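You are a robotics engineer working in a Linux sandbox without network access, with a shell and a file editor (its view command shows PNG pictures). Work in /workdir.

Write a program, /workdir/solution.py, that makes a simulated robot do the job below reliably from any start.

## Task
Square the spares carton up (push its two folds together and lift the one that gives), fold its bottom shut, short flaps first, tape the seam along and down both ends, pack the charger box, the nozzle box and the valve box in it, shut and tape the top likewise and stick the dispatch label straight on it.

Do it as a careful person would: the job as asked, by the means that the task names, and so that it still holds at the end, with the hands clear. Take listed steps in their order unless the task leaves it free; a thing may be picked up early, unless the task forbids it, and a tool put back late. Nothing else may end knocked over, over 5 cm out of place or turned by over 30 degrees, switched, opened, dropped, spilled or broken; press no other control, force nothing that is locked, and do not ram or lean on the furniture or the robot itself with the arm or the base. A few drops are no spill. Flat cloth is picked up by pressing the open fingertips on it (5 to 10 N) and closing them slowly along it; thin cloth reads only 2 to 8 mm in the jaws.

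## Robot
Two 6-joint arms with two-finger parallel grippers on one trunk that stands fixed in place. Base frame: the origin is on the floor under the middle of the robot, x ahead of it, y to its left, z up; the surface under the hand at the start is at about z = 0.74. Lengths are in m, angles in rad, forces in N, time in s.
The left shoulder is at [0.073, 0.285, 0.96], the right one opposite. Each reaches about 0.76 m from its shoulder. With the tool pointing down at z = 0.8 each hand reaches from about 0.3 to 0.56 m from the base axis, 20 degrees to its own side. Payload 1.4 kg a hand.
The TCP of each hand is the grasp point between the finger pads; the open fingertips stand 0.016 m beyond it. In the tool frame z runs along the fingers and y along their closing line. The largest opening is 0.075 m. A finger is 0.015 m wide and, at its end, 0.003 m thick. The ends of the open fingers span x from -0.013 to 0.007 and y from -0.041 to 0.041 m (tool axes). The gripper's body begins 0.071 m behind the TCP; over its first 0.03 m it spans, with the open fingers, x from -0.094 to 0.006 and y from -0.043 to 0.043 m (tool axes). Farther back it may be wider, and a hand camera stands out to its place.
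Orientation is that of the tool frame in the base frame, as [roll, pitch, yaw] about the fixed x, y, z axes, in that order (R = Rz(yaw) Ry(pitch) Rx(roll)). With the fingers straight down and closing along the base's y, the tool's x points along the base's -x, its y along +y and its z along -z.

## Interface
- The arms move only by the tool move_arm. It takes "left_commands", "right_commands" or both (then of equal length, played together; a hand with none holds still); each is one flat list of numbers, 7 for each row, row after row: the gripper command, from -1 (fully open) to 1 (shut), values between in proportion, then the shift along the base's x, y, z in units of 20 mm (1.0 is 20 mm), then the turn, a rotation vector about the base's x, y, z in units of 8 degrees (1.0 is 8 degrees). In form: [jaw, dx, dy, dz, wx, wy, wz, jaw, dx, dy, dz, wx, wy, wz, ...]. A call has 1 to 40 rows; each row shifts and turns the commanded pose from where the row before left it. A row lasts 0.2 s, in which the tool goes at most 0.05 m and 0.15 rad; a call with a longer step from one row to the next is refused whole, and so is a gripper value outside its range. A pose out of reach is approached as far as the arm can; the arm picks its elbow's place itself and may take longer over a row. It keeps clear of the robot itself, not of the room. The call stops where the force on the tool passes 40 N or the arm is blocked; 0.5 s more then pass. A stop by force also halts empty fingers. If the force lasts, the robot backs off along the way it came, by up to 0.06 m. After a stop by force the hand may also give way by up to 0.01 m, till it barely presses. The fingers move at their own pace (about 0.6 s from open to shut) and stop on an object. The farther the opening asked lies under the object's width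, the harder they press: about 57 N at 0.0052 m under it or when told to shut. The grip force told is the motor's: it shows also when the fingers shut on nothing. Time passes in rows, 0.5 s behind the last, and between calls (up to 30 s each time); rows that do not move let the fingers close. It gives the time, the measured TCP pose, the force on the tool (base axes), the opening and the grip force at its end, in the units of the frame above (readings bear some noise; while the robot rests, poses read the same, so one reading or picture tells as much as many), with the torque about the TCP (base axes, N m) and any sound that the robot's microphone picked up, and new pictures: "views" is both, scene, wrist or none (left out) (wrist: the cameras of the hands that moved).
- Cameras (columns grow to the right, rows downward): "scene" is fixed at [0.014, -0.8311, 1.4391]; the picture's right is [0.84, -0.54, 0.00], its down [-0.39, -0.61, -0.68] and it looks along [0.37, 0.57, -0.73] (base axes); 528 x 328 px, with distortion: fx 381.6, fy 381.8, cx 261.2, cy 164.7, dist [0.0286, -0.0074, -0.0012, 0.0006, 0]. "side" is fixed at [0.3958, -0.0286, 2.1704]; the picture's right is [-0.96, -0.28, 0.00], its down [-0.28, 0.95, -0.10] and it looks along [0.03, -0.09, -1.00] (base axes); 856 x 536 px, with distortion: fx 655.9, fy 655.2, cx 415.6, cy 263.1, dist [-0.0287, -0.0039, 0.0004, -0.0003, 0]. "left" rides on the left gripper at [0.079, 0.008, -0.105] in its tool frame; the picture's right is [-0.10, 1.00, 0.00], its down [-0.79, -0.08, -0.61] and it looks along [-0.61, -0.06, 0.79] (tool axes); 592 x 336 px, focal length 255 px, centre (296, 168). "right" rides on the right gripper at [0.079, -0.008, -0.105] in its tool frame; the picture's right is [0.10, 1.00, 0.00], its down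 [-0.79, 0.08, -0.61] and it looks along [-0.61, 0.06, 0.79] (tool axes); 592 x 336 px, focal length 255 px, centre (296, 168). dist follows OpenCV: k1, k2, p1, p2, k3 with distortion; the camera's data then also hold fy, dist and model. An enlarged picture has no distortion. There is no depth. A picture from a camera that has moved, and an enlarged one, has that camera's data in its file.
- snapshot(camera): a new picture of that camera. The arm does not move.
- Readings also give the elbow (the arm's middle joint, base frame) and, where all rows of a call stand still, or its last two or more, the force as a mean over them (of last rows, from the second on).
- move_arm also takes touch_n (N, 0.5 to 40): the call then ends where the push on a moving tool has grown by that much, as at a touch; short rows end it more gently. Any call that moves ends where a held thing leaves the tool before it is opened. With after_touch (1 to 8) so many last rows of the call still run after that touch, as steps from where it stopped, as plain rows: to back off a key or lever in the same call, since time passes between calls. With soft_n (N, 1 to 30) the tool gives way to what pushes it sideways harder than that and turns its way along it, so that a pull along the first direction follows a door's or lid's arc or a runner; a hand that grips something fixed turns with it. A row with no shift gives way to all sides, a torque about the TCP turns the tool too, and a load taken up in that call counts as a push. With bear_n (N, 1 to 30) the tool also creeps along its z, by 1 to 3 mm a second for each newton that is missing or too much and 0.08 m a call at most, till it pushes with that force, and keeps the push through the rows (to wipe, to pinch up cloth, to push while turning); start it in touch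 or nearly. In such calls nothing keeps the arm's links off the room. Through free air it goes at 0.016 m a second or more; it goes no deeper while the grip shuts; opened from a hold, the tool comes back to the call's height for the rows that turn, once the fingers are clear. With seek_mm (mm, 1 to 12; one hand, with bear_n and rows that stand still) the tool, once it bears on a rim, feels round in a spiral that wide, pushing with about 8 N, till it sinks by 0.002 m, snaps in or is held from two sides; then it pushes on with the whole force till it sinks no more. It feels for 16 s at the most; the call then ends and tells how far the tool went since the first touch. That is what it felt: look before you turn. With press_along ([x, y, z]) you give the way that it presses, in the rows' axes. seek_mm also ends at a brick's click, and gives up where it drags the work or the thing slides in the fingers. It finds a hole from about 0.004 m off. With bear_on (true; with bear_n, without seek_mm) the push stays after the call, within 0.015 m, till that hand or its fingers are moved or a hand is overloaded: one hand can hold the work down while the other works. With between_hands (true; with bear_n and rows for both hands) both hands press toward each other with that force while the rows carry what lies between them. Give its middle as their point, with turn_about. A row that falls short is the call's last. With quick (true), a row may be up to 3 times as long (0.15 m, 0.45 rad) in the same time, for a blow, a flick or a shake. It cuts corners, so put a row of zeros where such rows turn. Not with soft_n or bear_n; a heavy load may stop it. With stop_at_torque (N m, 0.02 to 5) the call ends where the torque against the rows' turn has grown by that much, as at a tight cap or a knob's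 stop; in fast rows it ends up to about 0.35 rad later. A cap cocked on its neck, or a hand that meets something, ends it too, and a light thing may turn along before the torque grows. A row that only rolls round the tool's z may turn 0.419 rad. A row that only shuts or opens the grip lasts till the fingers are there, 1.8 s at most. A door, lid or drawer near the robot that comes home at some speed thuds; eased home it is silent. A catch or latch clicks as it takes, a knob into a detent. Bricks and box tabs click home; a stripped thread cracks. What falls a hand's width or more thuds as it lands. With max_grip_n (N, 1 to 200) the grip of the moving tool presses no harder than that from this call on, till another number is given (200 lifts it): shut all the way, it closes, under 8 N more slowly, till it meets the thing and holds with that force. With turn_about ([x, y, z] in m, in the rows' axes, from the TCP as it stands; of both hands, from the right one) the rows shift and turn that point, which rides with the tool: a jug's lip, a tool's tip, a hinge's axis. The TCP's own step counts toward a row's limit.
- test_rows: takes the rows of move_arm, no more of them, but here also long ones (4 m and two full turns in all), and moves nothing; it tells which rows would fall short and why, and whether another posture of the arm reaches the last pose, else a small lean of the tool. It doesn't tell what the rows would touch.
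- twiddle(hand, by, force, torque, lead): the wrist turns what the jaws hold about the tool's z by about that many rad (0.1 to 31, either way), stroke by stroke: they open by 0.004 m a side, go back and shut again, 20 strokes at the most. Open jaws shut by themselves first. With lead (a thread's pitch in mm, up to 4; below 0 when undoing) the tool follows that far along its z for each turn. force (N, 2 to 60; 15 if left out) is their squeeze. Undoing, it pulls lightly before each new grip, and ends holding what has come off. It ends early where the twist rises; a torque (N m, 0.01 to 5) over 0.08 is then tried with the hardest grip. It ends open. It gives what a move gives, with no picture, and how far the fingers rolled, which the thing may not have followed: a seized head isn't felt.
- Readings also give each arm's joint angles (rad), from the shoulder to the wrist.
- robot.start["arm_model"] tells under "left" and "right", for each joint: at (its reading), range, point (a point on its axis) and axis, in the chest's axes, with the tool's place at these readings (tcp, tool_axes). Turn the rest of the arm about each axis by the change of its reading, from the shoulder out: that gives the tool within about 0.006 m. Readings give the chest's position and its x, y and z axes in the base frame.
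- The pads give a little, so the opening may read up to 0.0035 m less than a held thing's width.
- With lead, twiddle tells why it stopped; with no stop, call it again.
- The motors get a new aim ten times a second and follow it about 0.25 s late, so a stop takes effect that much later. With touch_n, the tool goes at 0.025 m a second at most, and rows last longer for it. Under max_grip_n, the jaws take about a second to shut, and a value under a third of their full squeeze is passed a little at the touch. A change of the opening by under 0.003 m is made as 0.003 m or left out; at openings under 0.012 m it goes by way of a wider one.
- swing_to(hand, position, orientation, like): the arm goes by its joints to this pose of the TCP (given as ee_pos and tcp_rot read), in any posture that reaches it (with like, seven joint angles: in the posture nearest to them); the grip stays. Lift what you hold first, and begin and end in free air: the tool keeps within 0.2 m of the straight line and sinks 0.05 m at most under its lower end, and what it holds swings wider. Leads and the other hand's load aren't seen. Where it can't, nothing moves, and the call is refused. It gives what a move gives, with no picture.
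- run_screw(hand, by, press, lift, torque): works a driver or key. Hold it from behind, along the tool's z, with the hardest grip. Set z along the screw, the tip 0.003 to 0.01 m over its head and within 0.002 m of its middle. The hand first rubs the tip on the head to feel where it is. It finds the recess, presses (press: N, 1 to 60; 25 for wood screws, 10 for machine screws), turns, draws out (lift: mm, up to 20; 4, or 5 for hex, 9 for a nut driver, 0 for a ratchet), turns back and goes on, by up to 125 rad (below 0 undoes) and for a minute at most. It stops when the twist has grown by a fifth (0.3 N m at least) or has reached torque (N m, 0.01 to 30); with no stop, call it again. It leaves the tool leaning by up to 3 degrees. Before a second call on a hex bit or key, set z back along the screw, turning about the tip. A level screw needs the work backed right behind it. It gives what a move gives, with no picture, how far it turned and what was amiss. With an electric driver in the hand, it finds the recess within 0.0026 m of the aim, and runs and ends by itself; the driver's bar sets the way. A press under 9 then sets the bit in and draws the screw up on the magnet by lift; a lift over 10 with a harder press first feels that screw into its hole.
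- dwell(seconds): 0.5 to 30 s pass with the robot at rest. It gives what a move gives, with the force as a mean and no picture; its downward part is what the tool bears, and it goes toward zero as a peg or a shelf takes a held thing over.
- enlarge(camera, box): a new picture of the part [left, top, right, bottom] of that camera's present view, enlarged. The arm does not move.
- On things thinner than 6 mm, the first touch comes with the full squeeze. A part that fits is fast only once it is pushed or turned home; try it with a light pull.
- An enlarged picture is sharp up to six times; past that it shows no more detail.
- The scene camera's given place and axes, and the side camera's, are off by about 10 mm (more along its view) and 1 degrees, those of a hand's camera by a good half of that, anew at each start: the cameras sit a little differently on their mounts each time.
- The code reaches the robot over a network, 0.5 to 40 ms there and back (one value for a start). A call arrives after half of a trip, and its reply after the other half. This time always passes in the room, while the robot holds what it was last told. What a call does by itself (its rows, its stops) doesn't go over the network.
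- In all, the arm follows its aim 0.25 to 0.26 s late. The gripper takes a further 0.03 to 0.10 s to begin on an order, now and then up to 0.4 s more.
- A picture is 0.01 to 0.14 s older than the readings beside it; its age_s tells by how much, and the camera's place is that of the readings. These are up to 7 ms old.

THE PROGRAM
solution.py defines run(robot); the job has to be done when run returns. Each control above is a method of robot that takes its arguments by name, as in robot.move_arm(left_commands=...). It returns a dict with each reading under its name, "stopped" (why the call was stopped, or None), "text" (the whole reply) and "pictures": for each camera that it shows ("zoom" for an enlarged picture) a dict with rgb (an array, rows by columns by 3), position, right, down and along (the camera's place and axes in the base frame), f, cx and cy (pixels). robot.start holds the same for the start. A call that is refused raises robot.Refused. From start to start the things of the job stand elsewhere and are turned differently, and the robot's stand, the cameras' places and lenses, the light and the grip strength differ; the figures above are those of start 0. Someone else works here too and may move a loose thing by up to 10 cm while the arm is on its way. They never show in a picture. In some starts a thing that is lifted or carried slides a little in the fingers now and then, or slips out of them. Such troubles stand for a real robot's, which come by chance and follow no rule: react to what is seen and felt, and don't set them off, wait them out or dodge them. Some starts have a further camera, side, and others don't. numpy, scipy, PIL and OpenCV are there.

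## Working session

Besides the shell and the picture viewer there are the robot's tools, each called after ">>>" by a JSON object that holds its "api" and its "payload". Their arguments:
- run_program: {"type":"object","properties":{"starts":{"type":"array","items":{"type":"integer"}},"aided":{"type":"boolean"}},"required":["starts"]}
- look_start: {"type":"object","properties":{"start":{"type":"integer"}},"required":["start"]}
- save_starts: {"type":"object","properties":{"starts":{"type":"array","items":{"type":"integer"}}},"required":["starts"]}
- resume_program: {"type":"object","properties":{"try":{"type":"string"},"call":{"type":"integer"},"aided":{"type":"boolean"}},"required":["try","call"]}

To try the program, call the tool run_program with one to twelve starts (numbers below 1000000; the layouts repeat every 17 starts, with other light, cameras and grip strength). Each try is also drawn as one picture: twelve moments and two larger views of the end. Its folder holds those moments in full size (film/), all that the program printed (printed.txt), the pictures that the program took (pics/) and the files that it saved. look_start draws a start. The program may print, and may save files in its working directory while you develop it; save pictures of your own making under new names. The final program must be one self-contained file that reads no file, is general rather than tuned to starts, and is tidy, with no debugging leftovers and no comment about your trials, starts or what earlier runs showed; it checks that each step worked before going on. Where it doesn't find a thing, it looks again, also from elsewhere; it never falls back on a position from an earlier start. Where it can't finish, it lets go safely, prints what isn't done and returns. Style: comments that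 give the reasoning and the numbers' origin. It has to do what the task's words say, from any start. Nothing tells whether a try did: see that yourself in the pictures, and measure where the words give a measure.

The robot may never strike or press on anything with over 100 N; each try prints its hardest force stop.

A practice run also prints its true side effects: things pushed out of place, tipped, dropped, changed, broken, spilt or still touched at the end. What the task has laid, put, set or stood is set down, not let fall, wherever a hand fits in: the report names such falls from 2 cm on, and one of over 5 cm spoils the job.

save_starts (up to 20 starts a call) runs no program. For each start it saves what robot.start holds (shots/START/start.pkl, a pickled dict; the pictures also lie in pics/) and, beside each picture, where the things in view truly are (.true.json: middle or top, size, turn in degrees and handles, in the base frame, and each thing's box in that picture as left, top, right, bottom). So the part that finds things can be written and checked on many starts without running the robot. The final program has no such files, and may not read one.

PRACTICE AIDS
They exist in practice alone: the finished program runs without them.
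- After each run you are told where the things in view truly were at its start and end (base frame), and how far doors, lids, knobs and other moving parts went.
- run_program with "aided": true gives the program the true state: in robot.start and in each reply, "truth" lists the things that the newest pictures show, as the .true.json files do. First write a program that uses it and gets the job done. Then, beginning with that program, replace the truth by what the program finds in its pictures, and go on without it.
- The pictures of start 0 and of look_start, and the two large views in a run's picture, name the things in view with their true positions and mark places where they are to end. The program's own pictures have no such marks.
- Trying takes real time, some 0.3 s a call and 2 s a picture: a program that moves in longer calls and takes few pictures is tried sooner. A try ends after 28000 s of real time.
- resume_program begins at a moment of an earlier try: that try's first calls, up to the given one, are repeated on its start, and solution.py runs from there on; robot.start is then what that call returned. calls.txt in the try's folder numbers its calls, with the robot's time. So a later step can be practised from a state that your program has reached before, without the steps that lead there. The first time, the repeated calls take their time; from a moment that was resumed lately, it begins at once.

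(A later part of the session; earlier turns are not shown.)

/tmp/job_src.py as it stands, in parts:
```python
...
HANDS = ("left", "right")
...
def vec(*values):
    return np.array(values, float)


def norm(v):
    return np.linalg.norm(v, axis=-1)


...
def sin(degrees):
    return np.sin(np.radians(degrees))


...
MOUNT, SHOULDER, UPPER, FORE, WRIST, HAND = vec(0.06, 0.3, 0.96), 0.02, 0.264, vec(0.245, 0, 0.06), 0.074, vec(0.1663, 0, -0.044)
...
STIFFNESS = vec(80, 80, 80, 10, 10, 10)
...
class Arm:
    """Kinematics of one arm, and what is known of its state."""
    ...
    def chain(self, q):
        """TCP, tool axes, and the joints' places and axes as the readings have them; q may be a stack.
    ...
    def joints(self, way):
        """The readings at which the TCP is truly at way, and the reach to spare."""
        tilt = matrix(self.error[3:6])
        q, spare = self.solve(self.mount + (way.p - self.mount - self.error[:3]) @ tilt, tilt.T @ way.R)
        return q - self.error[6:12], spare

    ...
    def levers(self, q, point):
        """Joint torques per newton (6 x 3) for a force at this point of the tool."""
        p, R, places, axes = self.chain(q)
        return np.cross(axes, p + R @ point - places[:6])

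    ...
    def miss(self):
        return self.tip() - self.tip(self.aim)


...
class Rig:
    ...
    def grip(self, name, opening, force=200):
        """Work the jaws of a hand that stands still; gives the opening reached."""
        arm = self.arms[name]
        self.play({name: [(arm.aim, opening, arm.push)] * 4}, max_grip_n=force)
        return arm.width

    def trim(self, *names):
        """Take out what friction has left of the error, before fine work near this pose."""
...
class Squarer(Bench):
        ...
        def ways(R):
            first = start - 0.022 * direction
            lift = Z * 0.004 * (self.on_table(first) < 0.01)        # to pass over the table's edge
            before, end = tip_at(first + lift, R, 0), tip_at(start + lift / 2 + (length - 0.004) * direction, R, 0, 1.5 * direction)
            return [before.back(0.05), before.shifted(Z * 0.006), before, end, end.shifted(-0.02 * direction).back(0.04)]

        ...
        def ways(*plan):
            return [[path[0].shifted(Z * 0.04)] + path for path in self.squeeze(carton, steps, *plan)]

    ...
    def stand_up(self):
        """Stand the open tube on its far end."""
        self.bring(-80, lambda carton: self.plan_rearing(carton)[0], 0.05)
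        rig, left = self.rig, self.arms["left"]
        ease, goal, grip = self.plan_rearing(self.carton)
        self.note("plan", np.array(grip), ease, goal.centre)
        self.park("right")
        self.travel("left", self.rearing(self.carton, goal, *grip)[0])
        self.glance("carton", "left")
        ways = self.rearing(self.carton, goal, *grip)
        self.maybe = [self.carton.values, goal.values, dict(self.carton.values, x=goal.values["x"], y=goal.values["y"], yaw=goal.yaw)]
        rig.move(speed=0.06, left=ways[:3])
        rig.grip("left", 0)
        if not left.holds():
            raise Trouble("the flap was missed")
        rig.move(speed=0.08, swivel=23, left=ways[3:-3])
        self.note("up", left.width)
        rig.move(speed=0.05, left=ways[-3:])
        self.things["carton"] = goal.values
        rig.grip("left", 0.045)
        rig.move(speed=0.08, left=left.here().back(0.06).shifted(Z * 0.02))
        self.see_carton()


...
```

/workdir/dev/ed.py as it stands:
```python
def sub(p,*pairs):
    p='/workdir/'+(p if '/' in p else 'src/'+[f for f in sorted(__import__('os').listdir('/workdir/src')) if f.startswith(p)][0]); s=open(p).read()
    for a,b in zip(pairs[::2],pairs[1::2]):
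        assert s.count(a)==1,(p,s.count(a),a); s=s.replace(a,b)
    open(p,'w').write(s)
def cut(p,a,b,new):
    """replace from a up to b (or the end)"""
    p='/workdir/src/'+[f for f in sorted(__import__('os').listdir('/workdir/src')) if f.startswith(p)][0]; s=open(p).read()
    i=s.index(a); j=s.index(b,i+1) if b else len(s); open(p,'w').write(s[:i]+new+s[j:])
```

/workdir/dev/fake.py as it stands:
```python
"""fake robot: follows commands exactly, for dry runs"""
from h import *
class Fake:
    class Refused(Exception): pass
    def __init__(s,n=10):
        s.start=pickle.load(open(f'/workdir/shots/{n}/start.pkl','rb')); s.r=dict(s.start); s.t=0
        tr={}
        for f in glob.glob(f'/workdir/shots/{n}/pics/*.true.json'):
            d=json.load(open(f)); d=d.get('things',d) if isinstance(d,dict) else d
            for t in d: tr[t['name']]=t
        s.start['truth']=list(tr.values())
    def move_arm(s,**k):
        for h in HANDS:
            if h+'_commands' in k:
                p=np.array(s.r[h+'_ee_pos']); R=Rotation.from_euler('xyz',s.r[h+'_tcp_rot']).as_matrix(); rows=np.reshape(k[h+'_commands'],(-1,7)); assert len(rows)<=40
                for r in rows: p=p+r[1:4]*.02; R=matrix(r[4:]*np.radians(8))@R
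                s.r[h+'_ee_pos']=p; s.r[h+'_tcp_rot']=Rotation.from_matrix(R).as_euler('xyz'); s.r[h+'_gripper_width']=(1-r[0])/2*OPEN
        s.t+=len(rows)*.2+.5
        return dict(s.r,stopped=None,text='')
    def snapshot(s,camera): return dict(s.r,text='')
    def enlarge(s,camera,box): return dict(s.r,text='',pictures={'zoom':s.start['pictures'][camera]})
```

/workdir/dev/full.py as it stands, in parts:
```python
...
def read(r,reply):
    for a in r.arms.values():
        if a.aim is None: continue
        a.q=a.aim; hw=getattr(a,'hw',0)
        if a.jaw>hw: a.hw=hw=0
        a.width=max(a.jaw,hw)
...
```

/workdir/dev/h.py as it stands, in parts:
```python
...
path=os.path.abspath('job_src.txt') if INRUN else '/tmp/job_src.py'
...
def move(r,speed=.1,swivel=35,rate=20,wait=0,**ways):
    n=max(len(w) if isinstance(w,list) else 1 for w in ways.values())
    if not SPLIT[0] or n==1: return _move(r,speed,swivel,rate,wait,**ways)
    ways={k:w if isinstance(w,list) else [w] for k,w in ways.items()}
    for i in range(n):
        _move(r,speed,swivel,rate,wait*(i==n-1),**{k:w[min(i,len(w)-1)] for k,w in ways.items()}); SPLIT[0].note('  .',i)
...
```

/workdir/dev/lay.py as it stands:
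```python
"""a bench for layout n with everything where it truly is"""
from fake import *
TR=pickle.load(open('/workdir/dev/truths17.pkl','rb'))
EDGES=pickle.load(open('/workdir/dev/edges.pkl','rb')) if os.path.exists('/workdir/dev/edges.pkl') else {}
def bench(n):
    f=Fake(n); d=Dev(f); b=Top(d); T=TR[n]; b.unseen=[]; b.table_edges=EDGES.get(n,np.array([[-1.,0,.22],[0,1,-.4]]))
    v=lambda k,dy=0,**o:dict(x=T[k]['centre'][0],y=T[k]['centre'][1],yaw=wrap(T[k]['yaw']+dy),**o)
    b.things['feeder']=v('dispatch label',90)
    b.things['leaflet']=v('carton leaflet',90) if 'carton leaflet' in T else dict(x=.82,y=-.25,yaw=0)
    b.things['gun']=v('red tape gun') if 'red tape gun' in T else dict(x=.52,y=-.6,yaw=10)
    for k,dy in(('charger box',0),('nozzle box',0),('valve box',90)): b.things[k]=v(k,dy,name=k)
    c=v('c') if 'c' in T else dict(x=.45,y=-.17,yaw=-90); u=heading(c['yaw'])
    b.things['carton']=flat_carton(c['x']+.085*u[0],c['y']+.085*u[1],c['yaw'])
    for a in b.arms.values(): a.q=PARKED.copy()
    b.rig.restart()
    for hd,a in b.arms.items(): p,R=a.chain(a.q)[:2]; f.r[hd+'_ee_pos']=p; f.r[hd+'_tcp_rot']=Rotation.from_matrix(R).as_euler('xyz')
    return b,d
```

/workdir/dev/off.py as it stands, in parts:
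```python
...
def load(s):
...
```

```bash
cd /workdir; dev/J 085_start0 left 620 633 | cut -c1-250; sed -n '/    def bearable/,/def travel/p' src/b_arm.py
```

```text
620 trave q   88   -3  190   40  164 -188 |c-q   15  -13   94  -98   55   -6 |a-q    9    1   78  -70   42    8 | +-+-+- b    0    0    0    0    0    0 |    0    0    0
628 trave q  138   55  186  -44  205  -85 |c-q   12   -1   28  -29   39   30 |a-q    6   20   13    0   26   30 | +-+-+o b    0    0    0    0    0    0 |    0    0    0
632 move q  126   49  182  -36  195  -89 |c-q    0    0   -5   21   15    5 |a-q    6   21   11   -9   28   18 | ---+-- b    0    0    0    0    0    0 |    0    0    0
633 grip q  126   49  182  -35  195  -89 |c-q    0    1   -4   15   16    8 |a-q    6   22   11  -15   28   21 | ---+-- b    0    0    0    0    0    0 |    0    0    0
    def bearable(self, push):
        """The push, cut down to what the soft joints can keep up."""
        return push / max(norm(self.give(self.aim) @ push) / STRAIN, 1)

    def sag(self, q):
        """How far the joints stay behind their command in free air. The motors know the arm's own weight (as if 13 N
        at the elbow and 12 N at the wrist), but not what the hand holds."""
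        cargo = self.levers(q, self.weight_at) @ Z * self.weight
        own = self.levers(q, vec(-0.04, 0, -0.145)) @ Z * 12 - np.eye(6)[1] * 13 * UPPER * np.sin(q[1])
        return (LAG + GEAR_LOSS * np.abs(own + cargo) / STIFFNESS) * self.drift + self.bias + cargo / STIFFNESS

    def command_for(self, q, push):
        """The pose to ask for so that the soft joints come to rest at q and push with that force."""
        self.drift = np.clip(self.drift + (q - self.aim) / 0.003, -1, 1)
        self.aim, self.push = q, push
        q = q + self.sag(q) + self.levers(q, self.point) @ push / STIFFNESS
        return self.chain(np.clip(q, RANGE[:, 0] + 0.005, RANGE[:, 1] - 0.005))[:2]

    def felt(self):
        """The force that the tool exerts, from how far the joints stay behind their command."""
        torque = (self.solve(*self.command)[0] - self.q - self.sag(self.q)) * STIFFNESS
        doubt = LAG * STIFFNESS * vec(1, 2, 2, 1, 1, 1)
        return np.linalg.lstsq(self.levers(self.q, self.point) / doubt[:, None], torque / doubt, rcond=None)[0]

    def tip(self, q=None):
        """Where the tool's pushing point is."""
        p, R, _ = self.true(q)
        return p + R @ self.point

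    def miss(self):
        return self.tip() - self.tip(self.aim)


def sphere_gap(a, b):
    """Least gap between each set of spheres in the stack a and the spheres b."""
    square = (a[..., :3] ** 2).sum(-1)[..., None] + (b[..., :3] ** 2).sum(-1)[..., None, :] \
        - 2 * a[..., :3] @ np.swapaxes(b[..., :3], -1, -2)
    return (np.sqrt(np.maximum(square, 0)) - a[..., 3:] - b[..., None, :, 3]).min((-1, -2))


class Rig:
    """Moves both arms along true poses, and finds ways round obstacles."""

    def __init__(self, robot):
        self.robot = robot
        self.arms = {name: Arm(name) for name in HANDS}
        self.heard = ""
        self.random = np.random.default_rng(0)
        self.read(robot.start)
        self.restart()

    def read(self, reply):
        for name, arm in self.arms.items():
            if name + "_ee_pos" in reply:
                R = Rotation.from_euler("xyz", reply[name + "_tcp_rot"]).as_matrix()
                arm.q = arm.solve(np.array(reply[name + "_ee_pos"]), R)[0]
                arm.width = reply[name + "_gripper_width"]

    def restart(self):
        """At the start and after a stop, both hands' commands begin from the measured poses."""
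        for arm in self.arms.values():
            arm.aim, arm.command = arm.q, arm.chain(arm.q)[:2]
            arm.drift, arm.bias, arm.push, arm.unsure = np.zeros(6), np.zeros(6), np.zeros(3), False

    def call(self, control, **arguments):
        try:
            reply = getattr(self.robot, control)(**arguments)
        except self.robot.Refused as refusal:
            raise Trouble(f"{control} was refused: {refusal}")
        self.read(reply)
        self.heard += reply["text"]
        return reply

    def play(self, tracks, **options):
        """Send tracks of (joints, opening, push), one sample for each 0.2 s, as rows of move_arm."""
        count = len(next(iter(tracks.values())))
        rows, pushes = {name: [] for name in tracks}, []
        for i in range(count):
            steps = {}
            for name, track in tracks.items():
                arm = self.arms[name]
                q, arm.jaw, push = track[i]
                before, arm.command = arm.command, arm.command_for(q, push)
                steps[name] = arm.command[0] - before[0], rotvec(arm.command[1] @ before[1].T)
            # A row may go 0.05 m and 0.15 rad; its units are 20 mm and 8 degrees.
            parts = int(max(max(norm(d) / 0.049, norm(r) / 0.148) for d, r in steps.values())) + 1
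            for name, (d, r) in steps.items():
                rows[name] += [[1 - 2 * self.arms[name].jaw / OPEN, *(d / parts / 0.02), *(r / parts / np.radians(8))]] * parts
            pushes += [{name: self.arms[name].push for name in tracks}] * parts
            if i == count - 1 or len(pushes) > 35:
                reply = self.call("move_arm", **{n + "_commands": np.ravel(r).tolist() for n, r in rows.items()}, **options)
                if reply["stopped"]:
                    self.restart()
                    raise Trouble("a move was stopped: " + reply["stopped"])
                short = re.search(r"out of reach[^(]*\(row (\d+)", reply["text"])
                if short:
                    self.fell_short(pushes[int(short[1]) - 1])
                rows, pushes = {name: [] for name in tracks}, []

    def fell_short(self, pushes):
        """A row that falls short is its call's last, and leaves the command about where the arm got to."""
        short = max(norm(self.arms[name].miss()) for name in pushes)
        for name, push in pushes.items():
            arm = self.arms[name]
            arm.aim, arm.unsure = arm.q, True
            arm.command = arm.command_for(arm.q, push)
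        if short > 0.02:
            raise Trouble("an arm fell short")

    def settle(self, name):
        """Rows only shift the command; where that is not known for sure, a swing to the present pose sets it anew."""
        arm = self.arms[name]
        if arm.unsure:
            q = arm.q
            p, R = arm.chain(q + arm.sag(q))[:2]
            with suppress(Trouble):
                self.call("swing_to", hand=name, position=p.tolist(), orientation=Rotation.from_matrix(R).as_euler("xyz").tolist(), like=np.insert(q, 2, 0).tolist())
                arm.aim, arm.command, arm.push, arm.unsure = q, (p, R), np.zeros(3), False

    def move(self, speed=0.1, swivel=35, rate=20, wait=0, **ways):
        """Straight moves through waypoints (left=..., right=...), the hands keeping step with each other."""
        ways = {name: way if isinstance(way, list) else [way] for name, way in ways.items()}
        last = {name: arm.here(arm.jaw, arm.push) for name, arm in self.arms.items()}
        tracks = {name: [] for name in ways}
        for i in range(max(map(len, ways.values()))):
            legs = {name: (last[name], way[min(i, len(way) - 1)]) for name, way in ways.items()}
            seconds = max(max(norm(b.p - a.p) / speed, np.degrees(norm(rotvec(b.R @ a.R.T))) / swivel, norm(b.push - a.push) / rate)
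                          for a, b in legs.values())
            count = int(seconds / 0.2 - 1e-6) + 1
            for name, (a, b) in legs.items():
                arm, jaw = self.arms[name], a.jaw if b.jaw is None else b.jaw
                for f in np.arange(1, count + 1) / count:
                    q = arm.posture(Way(a.p + f * (b.p - a.p), matrix(f * rotvec(b.R @ a.R.T)) @ a.R))
                    tracks[name].append((q, jaw, a.push + f * (b.push - a.push)))
                last[name] = Way(b.p, b.R, jaw, b.push)
        # The spheres are about 10 mm fatter than the arms.
        gap = sphere_gap(*[arm.spheres(np.array([arm.aim] + [q for q, _, _ in tracks.get(name, [])])) for name, arm in self.arms.items()])
        if gap.min() < min(gap[0] - 0.003, -0.012):
            raise Trouble("the arms would meet")
        self.play({name: track + track[-1:] * round(wait / 0.2) for name, track in tracks.items()})

    def grip(self, name, opening, force=200):
        """Work the jaws of a hand that stands still; gives the opening reached."""
        arm = self.arms[name]
        self.play({name: [(arm.aim, opening, arm.push)] * 4}, max_grip_n=force)
        return arm.width

    def trim(self, *names):
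        """Take out what friction has left of the error, before fine work near this pose."""
        for name in names:
            arm = self.arms[name]
            short = arm.aim - arm.q
            # A joint that has to go back must first cross its friction band.
            back = (np.abs(short) > 0.004) & (short * arm.drift < 0)
            arm.drift[back] = np.sign(short[back])
            arm.bias += short * np.where(back, 0.5, 1)
        self.play({name: [(self.arms[name].aim, self.arms[name].jaw, self.arms[name].push)] for name in names})

    def clearance(self, name, q, blocks, opening=None, touched=None):
        """Least gap, for a stack of postures, to the table, the blocks, the arm's own links and the other arm.
        For work on the blocks in touched, the fingers' last 3 cm may touch those and the table, the rest may
        brush them, and the other arm is left out."""
        arm = self.arms[name]
        body = spheres = arm.spheres(q, opening)
        gaps = [block.gap(spheres[..., 3:, :]).min(-1) for block in blocks] + [sphere_gap(spheres[..., 15:, :], spheres[..., :9, :])]
        if touched is None:
            gaps.append(sphere_gap(spheres, self.arms[HANDS[name == "left"]].spheres()))
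        else:
            body = np.delete(spheres, 15 + np.flatnonzero(hand_spheres(0)[:, 2] > TIP - 0.04), axis=-2)
            gaps += [block.gap(body).min(-1) + 0.006 for block in touched]
        return np.min(gaps + [(body[..., 2] - body[..., 3]).min(-1) - TABLE], axis=0)

    def way_out(self, name, q, blocks, opening):
        """A posture with more room that can be reached from q by a short straight shift which comes no nearer to anything."""
        arm = self.arms[name]
        gap, (p, R, _) = self.clearance(name, q, blocks, opening), arm.true(q)
        if gap > MARGIN:
            return q
        shifts = [0.06 * unit(d) for d in [-R[:, 2], *(np.array(list(np.ndindex(3, 3, 3))) - 1)] if d.any()]
        ends, spare = map(np.array, zip(*[arm.joints(Way(p + shift, R)) for shift in shifts]))
        lines = np.linspace(q, ends, 9)[1:]
        gaps = self.clearance(name, lines, blocks, opening)
        merit = np.minimum(gaps, MARGIN + 0.004) + 2 * np.minimum(np.minimum.accumulate(gaps) - gap, 0) - 0.0005 * np.arange(8)[:, None]
        merit = np.where(arm.ease(lines) >= min(arm.ease(q), 0.05), merit, -1) - (spare < 0)
        return lines[np.unravel_index(merit.argmax(), merit.shape)] if merit.max() > gap else q

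    def route(self, name, ends, blocks, opening):
        """Joint postures from one end to the other that keep the margin; nearer only where the ends are, or if there is no other way."""
        arm, margin = self.arms[name], MARGIN
        end_gap = self.clearance(name, ends, blocks, opening)

        def free(a, b):
            q = np.linspace(a, b, int(np.abs(b - a).max() / 0.04) + 2)
            wanted = (end_gap - 0.004 + 0.06 * np.abs(q[:, None] - ends).max(-1)).min(-1)
            return (self.clearance(name, q, blocks, opening) >= np.minimum(wanted, margin)).all()

        if free(*ends):
            return list(ends)
        # Two trees of postures grow from the ends till they meet; then corners are cut.
        trees = [[(q, None)] for q in ends]
        for i in range(2400):
            tree, facing, margin = trees[i % 2], trees[1 - i % 2], MARGIN - 0.01 * (i // 800)
            about = tree[self.random.integers(len(tree))][0] if self.random.random() < 0.5 else ends[i % 2]
            target = np.clip(about + self.random.normal(0, self.random.choice([0.08, 0.2, 0.5, 1.0]), 6), *RANGE.T)
            near = min(tree, key=lambda node: norm(node[0] - target))
            q = near[0] + (target - near[0]) * min(1, 0.6 / norm(target - near[0]))
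            if arm.ease(q) < min(0.1, arm.ease(near[0])) or not free(near[0], q):
                continue
            tree.append((q, near))
            met = min(facing, key=lambda node: norm(node[0] - q))
            if free(q, met[0]):
                break
        else:
            raise Trouble(f"no free way for the {name} arm")
        path = []
        for node in (tree[-1], met)[::1 - 2 * (i % 2)]:
            path.reverse()
            while node:
                path.append(node[0])
                node = node[1]
        for _ in range(60):
            if len(path) > 2:
                i, j = np.sort(self.random.choice(len(path) - 1, 2, replace=False))
                a, b = (path[k] + (path[k + 1] - path[k]) * self.random.random() for k in (i, j))
                if free(a, b):
                    path[i + 1:j + 1] = [a, b]
        return path

    def travel(self, name, goal, blocks, jaw=None, pace=1.0):
```

```bash
cd /workdir; cat dev/J; sed -n 115,133p dev/h.py; sed -n '/def travel(self, name/,$p' src/b_arm.py
```

```text
#!/usr/bin/env python
"""J RUN hand from to: joint log: (command - measured) mrad, (aim - measured), drift"""
import sys,glob,pickle,numpy as np
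d=glob.glob(f'/workdir/runs/{sys.argv[1]}*')[0]
f=lambda v:' '.join('%4d'%x for x in np.round(v))
for n,name,c,q,aim,drift,bias,push,w,fn in pickle.load(open(d+'/joints.pkl','rb')):
    if name==sys.argv[2] and int(sys.argv[3])<=n<=int(sys.argv[4]): print(n,fn[:5],'q',f(q*100),'|c-q',f((c-q)*1e3),'|a-q',f((aim-q)*1e3),'|',''.join('+' if x>.9 else '-' if x<-.9 else 'o' for x in drift),'b',f(bias*1e3),'|',f(push))
        n=min(g,key=g.get); o.append('J%d %.2f%s %s %d'%(m.argmin()+1,m.min(),' reach %.3f'%sp if sp<.03 else '',n[:5],g[n]*1e3))
    return ' | '.join(o)

_init=Trouble.__init__
def tinit(s,*a):
    _init(s,*a)
    if DEV: DEV[-1].log('trouble:',str(a[0])[:150],[f'{f.name}:{f.lineno}' for f in traceback.extract_stack()[:-1] if 'job_src' in f.filename][-4:])
Trouble.__init__=tinit

SPLIT=[0]
_move=Rig.move
def move(r,speed=.1,swivel=35,rate=20,wait=0,**ways):
    n=max(len(w) if isinstance(w,list) else 1 for w in ways.values())
    if not SPLIT[0] or n==1: return _move(r,speed,swivel,rate,wait,**ways)
    ways={k:w if isinstance(w,list) else [w] for k,w in ways.items()}
    for i in range(n):
        _move(r,speed,swivel,rate,wait*(i==n-1),**{k:w[min(i,len(w)-1)] for k,w in ways.items()}); SPLIT[0].note('  .',i)
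Rig.move=move

    def travel(self, name, goal, blocks, jaw=None, pace=1.0):
        """Go through free air to a waypoint or a posture."""
        arm = self.arms[name]
        self.settle(name)
        if isinstance(goal, Way):
            goal, jaw = arm.posture(goal), goal.jaw if jaw is None else jaw
        jaw = arm.jaw if jaw is None else jaw
        opening = max(jaw, arm.width)
        ends = np.array([self.way_out(name, q, blocks, opening) for q in (arm.aim, goal)])
        track = []
        # 0.2 m/s and 0.65 rad/s stay within what a row allows; near things it goes at under half of that.
        # The arm trails its command, so it waits at each corner, and takes 0.6 s to come to rest at the end.
        for path, share, rest, width in (([arm.aim, ends[0]], 0.45, 1, arm.jaw), (self.route(name, ends, blocks, opening), pace, 2, jaw), ([ends[1], goal], 0.45, 3, jaw)):
            dense = np.vstack([np.linspace(a, b, 20) for a, b in zip(path, path[1:])])
            p, R = arm.chain(dense)[:2]
            seconds = np.r_[0, np.cumsum(np.maximum(norm(np.diff(p, axis=0)) / 0.2, norm(rotvec(R[1:] @ np.swapaxes(R[:-1], 1, 2))) / 0.65))] / share
            times = np.linspace(0, seconds[-1], int(seconds[-1] / 0.2) + 2)[1:]
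            if seconds[-1] > 1e-6:
                track += [(q, width) for q in [*np.column_stack([np.interp(times, seconds, c) for c in dense.T]), *[path[-1]] * rest]]
        arm.bias = np.zeros(6)
        self.play({name: [(q, width, np.zeros(3)) for q, width in track + [(goal, jaw)]]})
        if norm(arm.miss()) > 0.025:
            arm.unsure = True
            raise Trouble(f"the {name} hand did not arrive")
```

```bash
cd /workdir; cat > dev/sagfit.py <<'EOF'
import sys,glob,pickle; sys.path.insert(0,'/workdir/dev')
from h import *
np.set_printoptions(precision=2,suppress=True,linewidth=200)
for d in sorted(glob.glob('/workdir/runs/085_*')+glob.glob('/workdir/runs/084_*')):
    J=pickle.load(open(d+'/joints.pkl','rb'))
    for hand in HANDS:
        arm=Arm(hand); R=[]; ms=[]
        for n,name,c,q,aim,drift,bias,push,w,fn in J:
            if name==hand and fn.startswith('trav') and not w and not push.any():
                own=arm.levers(q,vec(-0.04,0,-0.145))@Z*12-np.eye(6)[1]*13*UPPER*np.sin(q[1])
                R.append((c-q,drift,own/STIFFNESS)); ms.append((arm.chain(q)[0]-arm.chain(aim)[0]))
        R=np.array(R); ms=np.array(ms)*1e3; o=''
        for j in (1,2):
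            ok=np.abs(R[:,1,j])>.95; y=R[ok,0,j]; dr=R[ok,1,j]; ow=R[ok,2,j]
            A=np.c_[dr,dr*np.abs(ow),ow]; w=np.ones(len(y))
            for _ in range(8):
                x=np.linalg.lstsq(A*w[:,None],y*w,rcond=None)[0]; r=y-A@x; w=1/np.sqrt(1+(r/.004)**2)
            o+=' J%d lag %4.1f gl %.2f off %5.2f res %.1f/%.1f |'%(j+1,x[0]*1e3,x[1],x[2],np.median(np.abs(r))*1e3,np.percentile(np.abs(r),95)*1e3)
        print(d[-11:],hand[0],len(R),o,'z mean %.1f  |miss| 50/90/max %.1f %.1f %.1f'%(ms[:,2].mean(),*np.percentile(norm(ms),[50,90,100])))
EOF
python dev/sagfit.py
```

```text
/084_start0 l 86  J2 lag -0.4 gl 0.26 off  0.03 res 2.6/25.2 | J3 lag  0.8 gl 0.33 off  0.08 res 3.9/19.2 | z mean -0.9  |miss| 50/90/max 2.7 9.7 69.4
/084_start0 r 104  J2 lag  2.3 gl 0.22 off  0.04 res 3.0/11.0 | J3 lag  8.1 gl 0.10 off  0.00 res 3.3/19.1 | z mean 0.6  |miss| 50/90/max 2.2 5.3 9.6
/084_start2 l 66  J2 lag  0.7 gl 0.24 off  0.08 res 3.2/14.0 | J3 lag  5.4 gl 0.24 off  0.07 res 4.8/20.8 | z mean -1.2  |miss| 50/90/max 2.6 6.6 9.4
/084_start2 r 75  J2 lag  0.2 gl 0.20 off -0.04 res 7.4/16.5 | J3 lag -5.8 gl 0.56 off  0.14 res 7.3/27.9 | z mean 0.3  |miss| 50/90/max 3.3 6.5 7.7
/084_start3 l 85  J2 lag  1.8 gl 0.24 off  0.04 res 3.1/8.3 | J3 lag  2.9 gl 0.31 off  0.00 res 3.1/11.0 | z mean 0.4  |miss| 50/90/max 2.6 6.1 8.7
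/084_start3 r 102  J2 lag  3.7 gl 0.19 off  0.06 res 3.0/9.1 | J3 lag -0.3 gl 0.34 off  0.03 res 2.7/14.6 | z mean -0.6  |miss| 50/90/max 2.7 4.7 9.8
/084_start6 l 102  J2 lag -4.5 gl 0.31 off  0.01 res 5.7/19.3 | J3 lag 26.5 gl -0.29 off  0.05 res 7.6/22.0 | z mean 0.8  |miss| 50/90/max 3.9 7.8 12.0
/084_start6 r 107  J2 lag  0.8 gl 0.20 off -0.01 res 6.1/42.0 | J3 lag -4.9 gl 0.48 off  0.07 res 9.1/71.3 | z mean -0.4  |miss| 50/90/max 4.1 7.0 13.2
/084_start7 l 44  J2 lag  1.6 gl 0.25 off  0.08 res 2.3/8.1 | J3 lag 13.6 gl 0.03 off  0.07 res 2.5/8.4 | z mean -1.4  |miss| 50/90/max 2.9 5.9 12.6
/084_start7 r 48  J2 lag  3.3 gl 0.19 off  0.07 res 3.4/7.0 | J3 lag -0.3 gl 0.37 off  0.11 res 2.3/7.3 | z mean -1.2  |miss| 50/90/max 2.8 5.0 7.9
/084_start8 l 49  J2 lag -2.2 gl 0.29 off  0.04 res 2.4/8.5 | J3 lag  5.1 gl 0.21 off  0.05 res 2.1/10.3 | z mean -0.3  |miss| 50/90/max 1.9 4.4 9.8
/084_start8 r 58  J2 lag  4.1 gl 0.17 off  0.07 res 2.7/34.5 | J3 lag  4.8 gl 0.21 off  0.06 res 2.4/28.2 | z mean -0.9  |miss| 50/90/max 2.0 7.6 13.5
/085_start0 l 76  J2 lag  2.1 gl 0.33 off -0.05 res 6.9/27.0 | J3 lag 24.4 gl -0.28 off -0.05 res 10.3/69.9 | z mean 7.5  |miss| 50/90/max 13.3 17.7 21.1
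/085_start0 r 72  J2 lag  5.0 gl 0.21 off  0.13 res 4.9/11.9 | J3 lag 24.6 gl -0.37 off -0.05 res 5.0/20.6 | z mean -1.0  |miss| 50/90/max 3.1 5.2 8.8
085_start10 l 81  J2 lag  2.5 gl 0.28 off  0.11 res 3.8/16.4 | J3 lag -0.0 gl 0.38 off  0.11 res 5.2/31.8 | z mean -1.3  |miss| 50/90/max 3.2 6.0 8.4
085_start10 r 84  J2 lag -0.7 gl 0.32 off  0.07 res 5.4/18.8 | J3 lag 16.2 gl -0.05 off  0.14 res 5.2/26.9 | z mean -2.1  |miss| 50/90/max 3.6 6.6 8.4
/085_start4 l 86  J2 lag  0.9 gl 0.27 off  0.04 res 3.1/8.9 | J3 lag  4.9 gl 0.29 off  0.10 res 2.8/13.3 | z mean -1.3  |miss| 50/90/max 3.0 4.7 11.5
/085_start4 r 92  J2 lag  6.5 gl 0.15 off  0.03 res 2.7/10.7 | J3 lag  2.9 gl 0.28 off  0.04 res 3.5/16.8 | z mean -0.8  |miss| 50/90/max 2.8 4.8 7.8
/085_start7 l 108  J2 lag  1.8 gl 0.26 off  0.05 res 2.8/7.7 | J3 lag  1.7 gl 0.30 off  0.04 res 2.8/8.9 | z mean -1.3  |miss| 50/90/max 2.4 5.0 6.7
/085_start7 r 94  J2 lag  4.2 gl 0.17 off  0.06 res 3.2/10.1 | J3 lag -3.8 gl 0.41 off  0.10 res 3.8/15.0 | z mean -1.8  |miss| 50/90/max 3.0 5.2 7.0
/085_start8 l 93  J2 lag -0.5 gl 0.27 off  0.06 res 3.5/10.6 | J3 lag  6.5 gl 0.22 off  0.08 res 3.5/14.6 | z mean -1.5  |miss| 50/90/max 3.1 5.2 9.2
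/085_start8 r 114  J2 lag  5.8 gl 0.16 off  0.07 res 4.1/10.4 | J3 lag -13.0 gl 0.73 off  0.18 res 3.8/14.7 | z mean -2.2  |miss| 50/90/max 3.2 5.3 8.0
/085_start9 l 107  J2 lag -0.2 gl 0.26 off  0.06 res 9.4/34.4 | J3 lag -25.6 gl 1.01 off -0.13 res 13.7/45.5 | z mean 1.4  |miss| 50/90/max 7.1 9.1 10.7
/085_start9 r 121  J2 lag  9.7 gl 0.06 off  0.00 res 8.4/42.0 | J3 lag -21.8 gl 0.95 off  0.03 res 13.3/70.1 | z mean -0.7  |miss| 50/90/max 3.8 6.7 12.0
```

```bash
cd /workdir; cat > /tmp/e.py <<'EOF'
import sys; sys.path.insert(0,'/workdir/dev')
from ed import *
sub('b','''        """At the start and after a stop, both hands' commands begin from the measured poses."""
''','''        """At the start and after a stop, both hands' commands begin from the measured poses.
        But an arm that was pushing springs back before it is read, so its command is only known roughly."""
''',
'''arm.drift, arm.bias, arm.push, arm.unsure = np.zeros(6), np.zeros(6), np.zeros(3), False
''','''arm.drift, arm.bias, arm.push, arm.unsure = np.zeros(6), np.zeros(6), np.zeros(3), stopped
''',
'def restart(self):','def restart(self, stopped):',
'''        self.read(robot.start)
        self.restart()''','''        self.read(robot.start)
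        self.restart(False)''',
'''                    self.restart()
                    raise''','''                    self.restart(True)
                    raise''',
'''        if norm(arm.miss()) > 0.025:
            arm.unsure = True
            raise''','''        arm.unsure |= norm(arm.miss()) > 0.011       # more than friction accounts for
        if norm(arm.miss()) > 0.025:
            raise''')
sub('f','''        rig.move(speed=0.06, left=ways[:3])
        rig.grip("left", 0)
''','''        rig.move(speed=0.06, left=ways[0])
        rig.trim("left")
        rig.move(speed=0.06, left=ways[1:3])
        rig.grip("left", 0)
''')
EOF
python /tmp/e.py; grep -n "restart" src/*.py dev/h.py dev/lay.py dev/full.py; dev/G 085_start7 602 706 200 | cut -c1-170; sed -n '636,651p' runs/085_start7/calls.txt | tr '\n' ';'
```

```text
src/b_arm.py:249:        self.restart(False)
src/b_arm.py:258:    def restart(self, stopped):
src/b_arm.py:293:                    self.restart(True)
dev/lay.py:15:    b.rig.restart()
602 see_carton carton 2 -2 near 0 far -1 x 0.395 y -0.200 yaw -64 shear 88 sealed 1 (0.42 190) | sh 88 b -,90,-,90 t 0,1.4,-0,1.1 0.464,-0.166,0.792 yaw -64
602 DONE stand_up 1 
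608 refresh charger box x 0.205 y 0.175 yaw -96 (0.67 118) | cha 0,4,1(0.67 118)
608 box charger box right [0.03 8 1 4 0 ] (180, 12) -0.752 
608 relay 0.29 0.18 -100 (165, 12) 0.938 
613 glance charger box x 0.206 y 0.175 yaw -97 (0.78 120) | cha 0,4,0(0.78 120)
617 take [-0.002 -0 0 ] | sh 88 b 90,-,-,90 t 0,1.4,-0,1.1 0.464,-0.166,0.792 yaw -64 
624 held slid [-19 0 16] turned [-0 -10 0] (0.46 49) | vs truth [2 5 -4]
628 down [-0.001 0.003 -0.009] | sh 88 b 90,-,-,90 t 0,1.4,-0,1.1 0.464,-0.166,0.792 yaw -64 | l [-1 3 -9] [-1 1 1]
637 refresh charger box x 0.287 y 0.180 yaw -100 (0.69 161) | cha 0,3,1(0.69 161)
637 box right [0.03 8 1 4 0 ] (180, -12) 0.984 
642 glance charger box x 0.295 y 0.183 yaw -101 (0.90 121) | cha 8,5,0(0.90 121)
646 take [0 0.001 -0.002] | sh 88 b 90,-,90,90 t 0,-,-0,1.1 0.464,-0.166,0.792 yaw -64 
650  ['heard: thud']
650 trouble: a move was stopped: stopped in row 18 (right hand): the held thing left the tool; the commanded pose is now the measured one ['pack_box:2422', 'travel:1051',
663 see_carton carton 4 -2 near 2 far -1 x 0.395 y -0.200 yaw -64 shear 88 sealed 1 (0.40 184) | sh 88 b -,90,-,90 t 1.3,1.4,-0,1.1 0.464,-0.166,0.792 yaw -64
665 inside charger box 0.0 
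671 inside charger box 0.0 
671 inside charger box 0.0 
671 inside charger box 0.0 
677 refresh charger box NOT FOUND | cha 82,-110,-10(0.00 0)
677 refresh nozzle box x 0.431 y 0.230 yaw -19 (0.68 107) | noz 6,3,0(0.68 107)
677 refresh valve box x 0.572 y 0.161 yaw -16 (0.57 86) | val 7,4,0(0.57 86)
685 refresh charger box NOT FOUND | cha 82,-110,-10(0.00 0)
691 refresh gun x 0.350 y -0.631 yaw 26 (0.51 136) | gun 17,7,2(0.51 136)
691 RECOVERED
697 refresh charger box NOT FOUND | cha 82,-110,-10(0.00 0)
705 refresh charger box NOT FOUND | cha 82,-110,-10(0.00 0)
705 box charger box right [0.06 40 1 10 8 ] (180, 0) -0.722 
705 relay 0.535 0.04 -100 (180, 12) -0.785 
705 trouble: there is no room to move the charger box ['work:2733', 'attempt:2717', 'pack_box:2414', 'require:1088']
636 946.8 s enlarge;637 946.8 s enlarge;638 954.7 s move_arm;639 960.8 s move_arm;640 960.9 s snapshot;641 960.9 s enlarge;642 960.9 s enlarge;643 962.5 s move_arm;644 963.2 s move_arm;645 964.3 s move_arm;646 964.4 s snapshot;647 966.9 s move_arm;648 968.6 s move_arm;649 970.1 s move_arm;650 975.8 s move_arm;651 977.8 s dwell;
```

```bash
cd /workdir; sed -i 's/b.rig.restart()/b.rig.restart(False)/' dev/lay.py; dev/J 085_start7 right 643 651 | cut -c1-200; grep -l "left the tool" runs/08[45]*/log.txt | while read f; do echo $f; grep -B3 "left the tool" $f | cut -c1-150 | grep -v '^--'; done; dev/P 085_start7 640 686 0.3 0.08 0.77 0.17 | cut -c1-600
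```

```text
643 move q  118  106   96   88  172  -27 |c-q   -7   10    4  -32   -2  -13 |a-q   -1  -15   19  -14   -2    1 | -+--o- b    0    0    0    0    0    0 |    0    0    0
644 trim q  118  106   96   86  172  -27 |c-q   -7  -45   40  -31   -2  -11 |a-q    0  -13   16    1    0    2 | --+-o- b   -1   -7    9  -14   -2    1 |    0    0    0
645 move q  117  113   92   84  172  -27 |c-q   -7    9    4  -30   -9  -13 |a-q    0   -9    9    2    1    0 | -+--o- b   -1   -7    9  -14   -2    1 |    0    0    0
647 grip q  117  113   91   83  171  -28 |c-q   -5    8   13  -20   -2   -8 |a-q    2  -10   18   12    7    4 | -+--o- b   -1   -7    9  -14   -2    1 |    0    0    0
648 move q  117  113   91   87  171  -28 |c-q   -4  -62   -2   -3    4   -9 |a-q    3  -19    9   -5    9    5 | ---+o- b   -1   -7    9  -14   -2    1 |    0    0    0
649 move q  116  107   80  101  171  -28 |c-q   -3  -53  -15   15    2   -9 |a-q    4   -9   -4   13    9    5 | ---+o- b   -1   -7    9  -14   -2    1 |    0    0    0
650 trave q   52   37  130  134  186   84 |c-q -356   -3   -3  188 -158  443 |a-q -350  -15   16  169 -142  431 | -+-+-+ b    0    0    0    0    0    0 |    0    0    0
runs/084_start3/log.txt
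[656 918s] relay 0.395 0.005 -10 (0, 12) 0.938 |  |
[661 932s] glance valve box x 0.610 y 0.233 yaw -87 (0.51 71) | val 5,-6,-2(0.51 71)
[665 935s] take [-0.001  0.     0.001] | sh 88 b -,-,-,90 t 0,-0,-2.7,-1.4 wall(0.496,-0.148,0.792) yaw -63 tilt 90 |
[667 940s] trouble: a move was stopped: stopped in row 5 (left hand): the held thing left the tool; the commanded pose is now the measured one ['pack_
[698 987s] relay 0.395 0.005 -10 (0, 12) 0.938 |  |
[703 1000s] glance valve box x 0.612 y 0.232 yaw -88 (0.54 74) | val 4,-5,-3(0.54 74)
[707 1004s] take [ 0.001 -0.     0.002] | sh 88 b -,-,-,90 t 0,-0,-2.7,-1.4 wall(0.496,-0.148,0.792) yaw -63 tilt 90 |
[709 1008s] trouble: a move was stopped: stopped in row 4 (left hand): the held thing left the tool; the commanded pose is now the measured one ['pack
runs/084_start6/log.txt
[702 1066s] relay 0.395 0.005 -10 (0, 0) -0.042 |  |
[708 1082s] glance nozzle box x 0.481 y -0.005 yaw -136 (0.89 117) | noz -3,3,0(0.89 117)
[712 1085s] take [-0.003 -0.005  0.005] | sh 88 b 90,90,90,90 t 0,-,-0,0 wall(0.462,-0.182,0.792) yaw -64 tilt 90 |
[714 1091s] trouble: a move was stopped: stopped in row 5 (left hand): the held thing left the tool; the commanded pose is now the measured one ['pack
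[843 1294s] box valve box left [ 0.06 56.    1.    4.    0.  ] (0, 0) 0.953 |  |
[848 1310s] glance valve box x 0.462 y 0.264 yaw -33 (0.83 96) | val -9,7,-1(0.83 96)
[852 1313s] take [ 0.002  0.    -0.   ] | sh 88 b -,90,-,90 t 0,-0,-0,0 wall(0.464,-0.186,0.792) yaw -64 tilt 90 |
[854 1318s] trouble: a move was stopped: stopped in row 5 (left hand): the held thing left the tool; the commanded pose is now the measured one ['pack
runs/085_start7/log.txt
[642 961s] glance charger box x 0.295 y 0.183 yaw -101 (0.90 121) | cha 8,5,0(0.90 121)
[646 964s] take [ 0.     0.001 -0.002] | sh 88 b 90,-,90,90 t 0,-,-0,1.1 wall(0.464,-0.166,0.792) yaw -64 tilt 90 |
[650 976s]    ['heard: thud']
[650 976s] trouble: a move was stopped: stopped in row 18 (right hand): the held thing left the tool; the commanded pose is now the measured one ['pac
[(640, '687_right.png'), (642, '689_zoom.png'), (661, '708_right.png'), (663, '710_zoom.png'), (669, '717_right.png'), (673, '721_left.png'), (677, '725_zoom.png'), (681, '729_left.png'), (685, '733_zoom.png')]
```

View /workdir/pics/a.png

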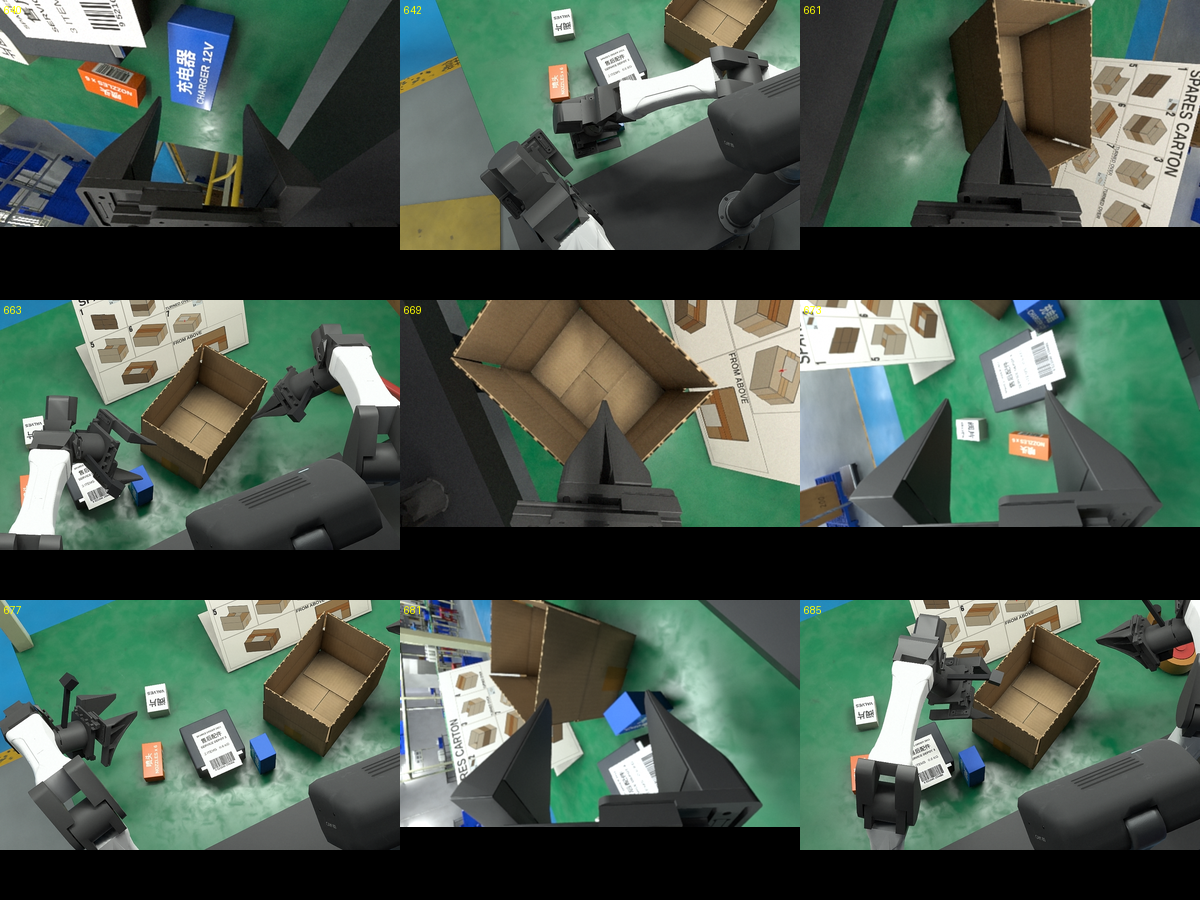

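```bash
cd /workdir; sed -n '/def refit/,/def survey/p' src/e_look.py; sed -n '/^BOXES/,$p' src/d_things.py
```

```text
    def refit(self, name, views, *variants, **spread):
        """Bring a thing's values up to date, from the last ones or variants of them. If it was moved, it is sought 13 cm round.
        Gives whether it was found."""
        model, spread = MODELS[name], dict(NEAR_SPREAD, **spread)
        guesses = [dict(self.things[name], **variant) for variant in variants or [{}]]
        for view in views:
            view.screens = self.blocks(name)
        best = max((fit(views, model, guess, spread) for guess in guesses), key=Fit.merit)
        if best.support < 0.6 and best.seen > 20:
            best = max([best] + [fit(views, model, search(views, model, guess, 0.13, 40), spread) for guess in guesses], key=Fit.merit)
        if name == "carton" and not best["lying"]:
            best = fit(views, model, self.read_flaps(views, best), dict(spread, shear=5 * (not best["sealed"])))
        if best.support > (0.3 if best.count > 100 else 0.4) and best.count > 20:
            self.things[name] = best
        return self.things[name] is best

    def read_flaps(self, views, values):
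        """The carton's values with its upper flaps' angles measured by their free edges, which show even against other card."""
        angles = np.arange(-70, 126, 1.5)
        for name in FLAPS[::-1]:
            carton = Carton(values)
            _, along, _, length, _ = carton.wall(name)
            hinge, out, normal = carton.flap(name, angles[:, None])
            score, edge = -np.abs(angles - values[name]) / 12, out * (FLAP - 0.001)
            for view in views:
                screens, view.screens = view.screens, view.screens + carton.blocks(name)
                for side in (-1, 1):
                    ends = [hinge + normal * side * BOARD / 2 + along * s * (length / 2 - 0.002) for s in (-1, 1)]
                    score += view.contrast(ends[0] + edge, ends[1] + edge) + 0.3 * sum(view.contrast(end + 0.3 * edge, end + edge) for end in ends)
                # Where a flap would show against the table or the room, the paint has to be card.
                face = hinge + (out * FLAP * 0.85)[:, None] + np.linspace(-0.45, 0.45, 16)[:, None] * along * length
                score -= (view.sees(face) * (1 - sample(view.paint("card"), view.project(face)))).sum(1)
                view.screens = screens
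            self.hidden[name] = score.max() < 5     # an edge in plain view scores 15 to 50
            if not self.hidden[name]:
                values = dict(values, **{name: angles[score.argmax()]})
        return values

    def centre(self, name):
        return np.mean([block.centre for block in obstacle(name, self.things[name])], axis=0)

    def glance(self, target, *hands):
        """A last look before a touch, from where the hands are: has somebody moved the target or a thing near it?
        Small changes of the target are taken over."""
        views = [self.snap(hand) for hand in hands] + self.zooms(self.centre(target), 0.3)
        near = [name for name in self.things if name in LOOSE and norm(self.centre(name) - self.centre(target)) < 0.45]
        for name in dict.fromkeys([target] + near):
            before = self.things[name]
            if not self.refit(name, views) and name == target:
                raise Trouble(f"the {name} is not where it was")
            after, self.things[name] = self.things[name], self.things[name] if name == target else before
            shift = np.hypot(after["x"] - before["x"], after["y"] - before["y"])
            if shift > 0.015 or abs(after["yaw"] - before["yaw"]) > 12 if name == target else shift > 0.03 and after.count > 50:
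                self.things[name] = after
                raise Trouble(f"the {name} was moved")

    def see_held(self, hand, grasp, parts):
        """Measure how a thing sits in the jaws: it can slide along them and turn about their closing line. Gives the grasp as it is."""
        def model(values):
            origin, axes = held(values)
            return parts(p + R @ origin, R @ axes)

        arm = self.arms[hand]
        views = [self.snap(hand)] + self.zooms(arm.here().p, 0.2)
        if not arm.holds():
            raise Trouble(f"the {hand} hand has lost its hold")
        p, R, _ = arm.true()
        for view in views:
            view.screens = self.blocks()
        spread = dict(slid=vec(0.015, 0.001, 0.008), turned=vec(0.02, 0.15, 0.02))
        best = max((fit(views, model, dict(grasp, slid=grasp["slid"] + X * d), spread) for d in (0, 0.02, 0.04, -0.02)), key=Fit.merit)
        self.note_gun(best, views, hand)
        return best if best.support > 0.35 else grasp

    def refresh(self, *names):
        """Look for these things anew, each with the hand on its side."""
        for hand in HANDS:
            own = [name for name in names if (name == "gun") == (hand == "right")]
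            for count in (2, 3):
                if own:
                    middle = np.mean([self.centre(name) for name in own], axis=0)
                    views = self.look(hand, middle, 0.32, count) + self.zooms(middle, 0.3)
                    own = [name for name in own if not self.refit(name, views)]
            for name in own:
                self.things[name] = self.find(name, views) or self.things[name]

    def find_table(self, views):
        """The table's edges: the hull of the large patches of its paint. The floor shows greenish here and there, in small ones."""
        for view in views:
            view.screens = BODY
        _, patch = cv2.connectedComponents(cv2.morphologyEx(np.uint8(plan_view(views, "table", TABLE)[0] > 0.7), cv2.MORPH_OPEN, np.ones((7, 7))))
        area = np.bincount(patch.ravel()) * CELL ** 2
        self.table_edges = ConvexHull(PLAN[(patch > 0) & (area[patch] > 0.04)]).equations

    def survey(self):
BOXES = {"charger box": ((0.105, 0.055, 0.040), "blue"), "nozzle box": ((0.085, 0.045, 0.032), "orange"),
         "valve box": ((0.070, 0.050, 0.036), "white")}
LABEL, FEEDER, FEEDER_BACK = (0.114, 0.076), (0.118, 0.120, 0.075), 0.026   # the label's yaw points from its barcode to the feeder's back
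LEAFLET = vec(0.193, 0.42, 0.265)                                           # a tent, its yaw from its front to its back


def box_parts(name, centre, axes):
    size, paint = BOXES[name]
    block = Block(centre, axes, size)
    # A white box's sides look dark in the shade, so only its top counts as white.
    return [(top_face(block) if paint == "white" else block.corners(), paint)]


def box_block(values):
    return placed(values, (0, 0), BOXES[values["name"]][0])


def box_model(values):
    block = box_block(values)
    return [(block.corners(), "thing")] + box_parts(values["name"], block.centre, block.axes)


def feeder_model(values):
    return [(placed(values, (FEEDER_BACK, 0), FEEDER).corners(), "thing"), (top_face(placed(values, (0, 0), (*LABEL, FEEDER[2]))), "white"),
            (top_face(placed(values, (0, 0), (*LABEL, FEEDER[2]))), "thing")]


def leaflet_front(values):
    depth, width, height = LEAFLET
    axes = turn(Z, values["yaw"]) @ turn(Y, np.degrees(np.arctan2(depth / 2, height)))
    return Block(placed(values, (-depth / 4, 0), LEAFLET).centre, axes, (0.002, width, np.hypot(depth / 2, height)))


def leaflet_model(values):
    return [(leaflet_front(values).corners(), "white")]


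# The tape gun's own axes: forward along the handle, toward the side that leads when taping, and along the roll.
# It lies on the table with the third pointing down.
HANDLE = Block((-0.095, 0.0175, 0), np.eye(3), (0.126, 0.022, 0.027))
ROLL, ROLL_RADIUS, HUB_RADIUS, GUN_HALF = vec(0.031, -0.007, 0), 0.054, 0.036, 0.029
ROLLER, ROLLER_RADIUS = vec(0.136, 0.053, 0), 0.012
CIRCLE = np.array([heading(a) for a in range(0, 360, 15)])
GUN_SPHERES = np.vstack([beads((-0.148, 0.0175, 0), (-0.04, 0.0175, 0), 0.017, 0.017, 7),
                         [[*(ROLL + 0.03 * c + Z * z), 0.025] for c in CIRCLE[::3] for z in (-0.006, 0.006)],
                         beads(ROLLER - Z * 0.018, ROLLER + Z * 0.018, 0.012, 0.012, 3),
                         beads((0.11, 0.035, -0.015), (0.11, 0.035, 0.015), 0.015, 0.015, 2), [[-0.04, -0.022, 0.018, 0.016]]])


def gun_parts(origin, axes):
    """The handle, the roll, and the hub that shows on one face of the roll."""
    parts = [(HANDLE.corners(), "red"), (np.vstack([ROLL + ROLL_RADIUS * CIRCLE + Z * z for z in (-0.025, 0.025)]), "roll"),
             (ROLL + HUB_RADIUS * CIRCLE - Z * 0.025, "red")]
    return [(origin + corners @ axes.T, paint) for corners, paint in parts]


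def lying_gun(values):
    return vec(values["x"], values["y"], TABLE + GUN_HALF), frame(-Z, heading(values["yaw"]))


def gun_model(values):
    return gun_parts(*lying_gun(values))


MODELS = dict(dict.fromkeys(BOXES, box_model), feeder=feeder_model, leaflet=leaflet_model, gun=gun_model, carton=carton_model)


def obstacle(name, values):
    """The blocks that the arms have to keep clear of."""
    if name == "carton":
        return Carton(values).blocks()
    if name == "leaflet":
        return [leaflet_front(values), placed(values, (LEAFLET[0] / 4, 0), LEAFLET * vec(0.5, 1, 1))]
    if name == "feeder":
        return [placed(values, (FEEDER_BACK, 0), FEEDER), Block(vec(values["x"], values["y"], TABLE + FEEDER[2]), turn(Z, values["yaw"]), (*LABEL, 0.002))]
    if name == "gun":
        return [placed(values, (-0.095, -0.0175), (0.126, 0.024, 0.045)), placed(values, (0.02, 0.007), (0.135, 0.11, 0.058)),
                placed(values, (0.115, -0.04), (0.07, 0.05, 0.058))]
    return [box_block(values)]
```

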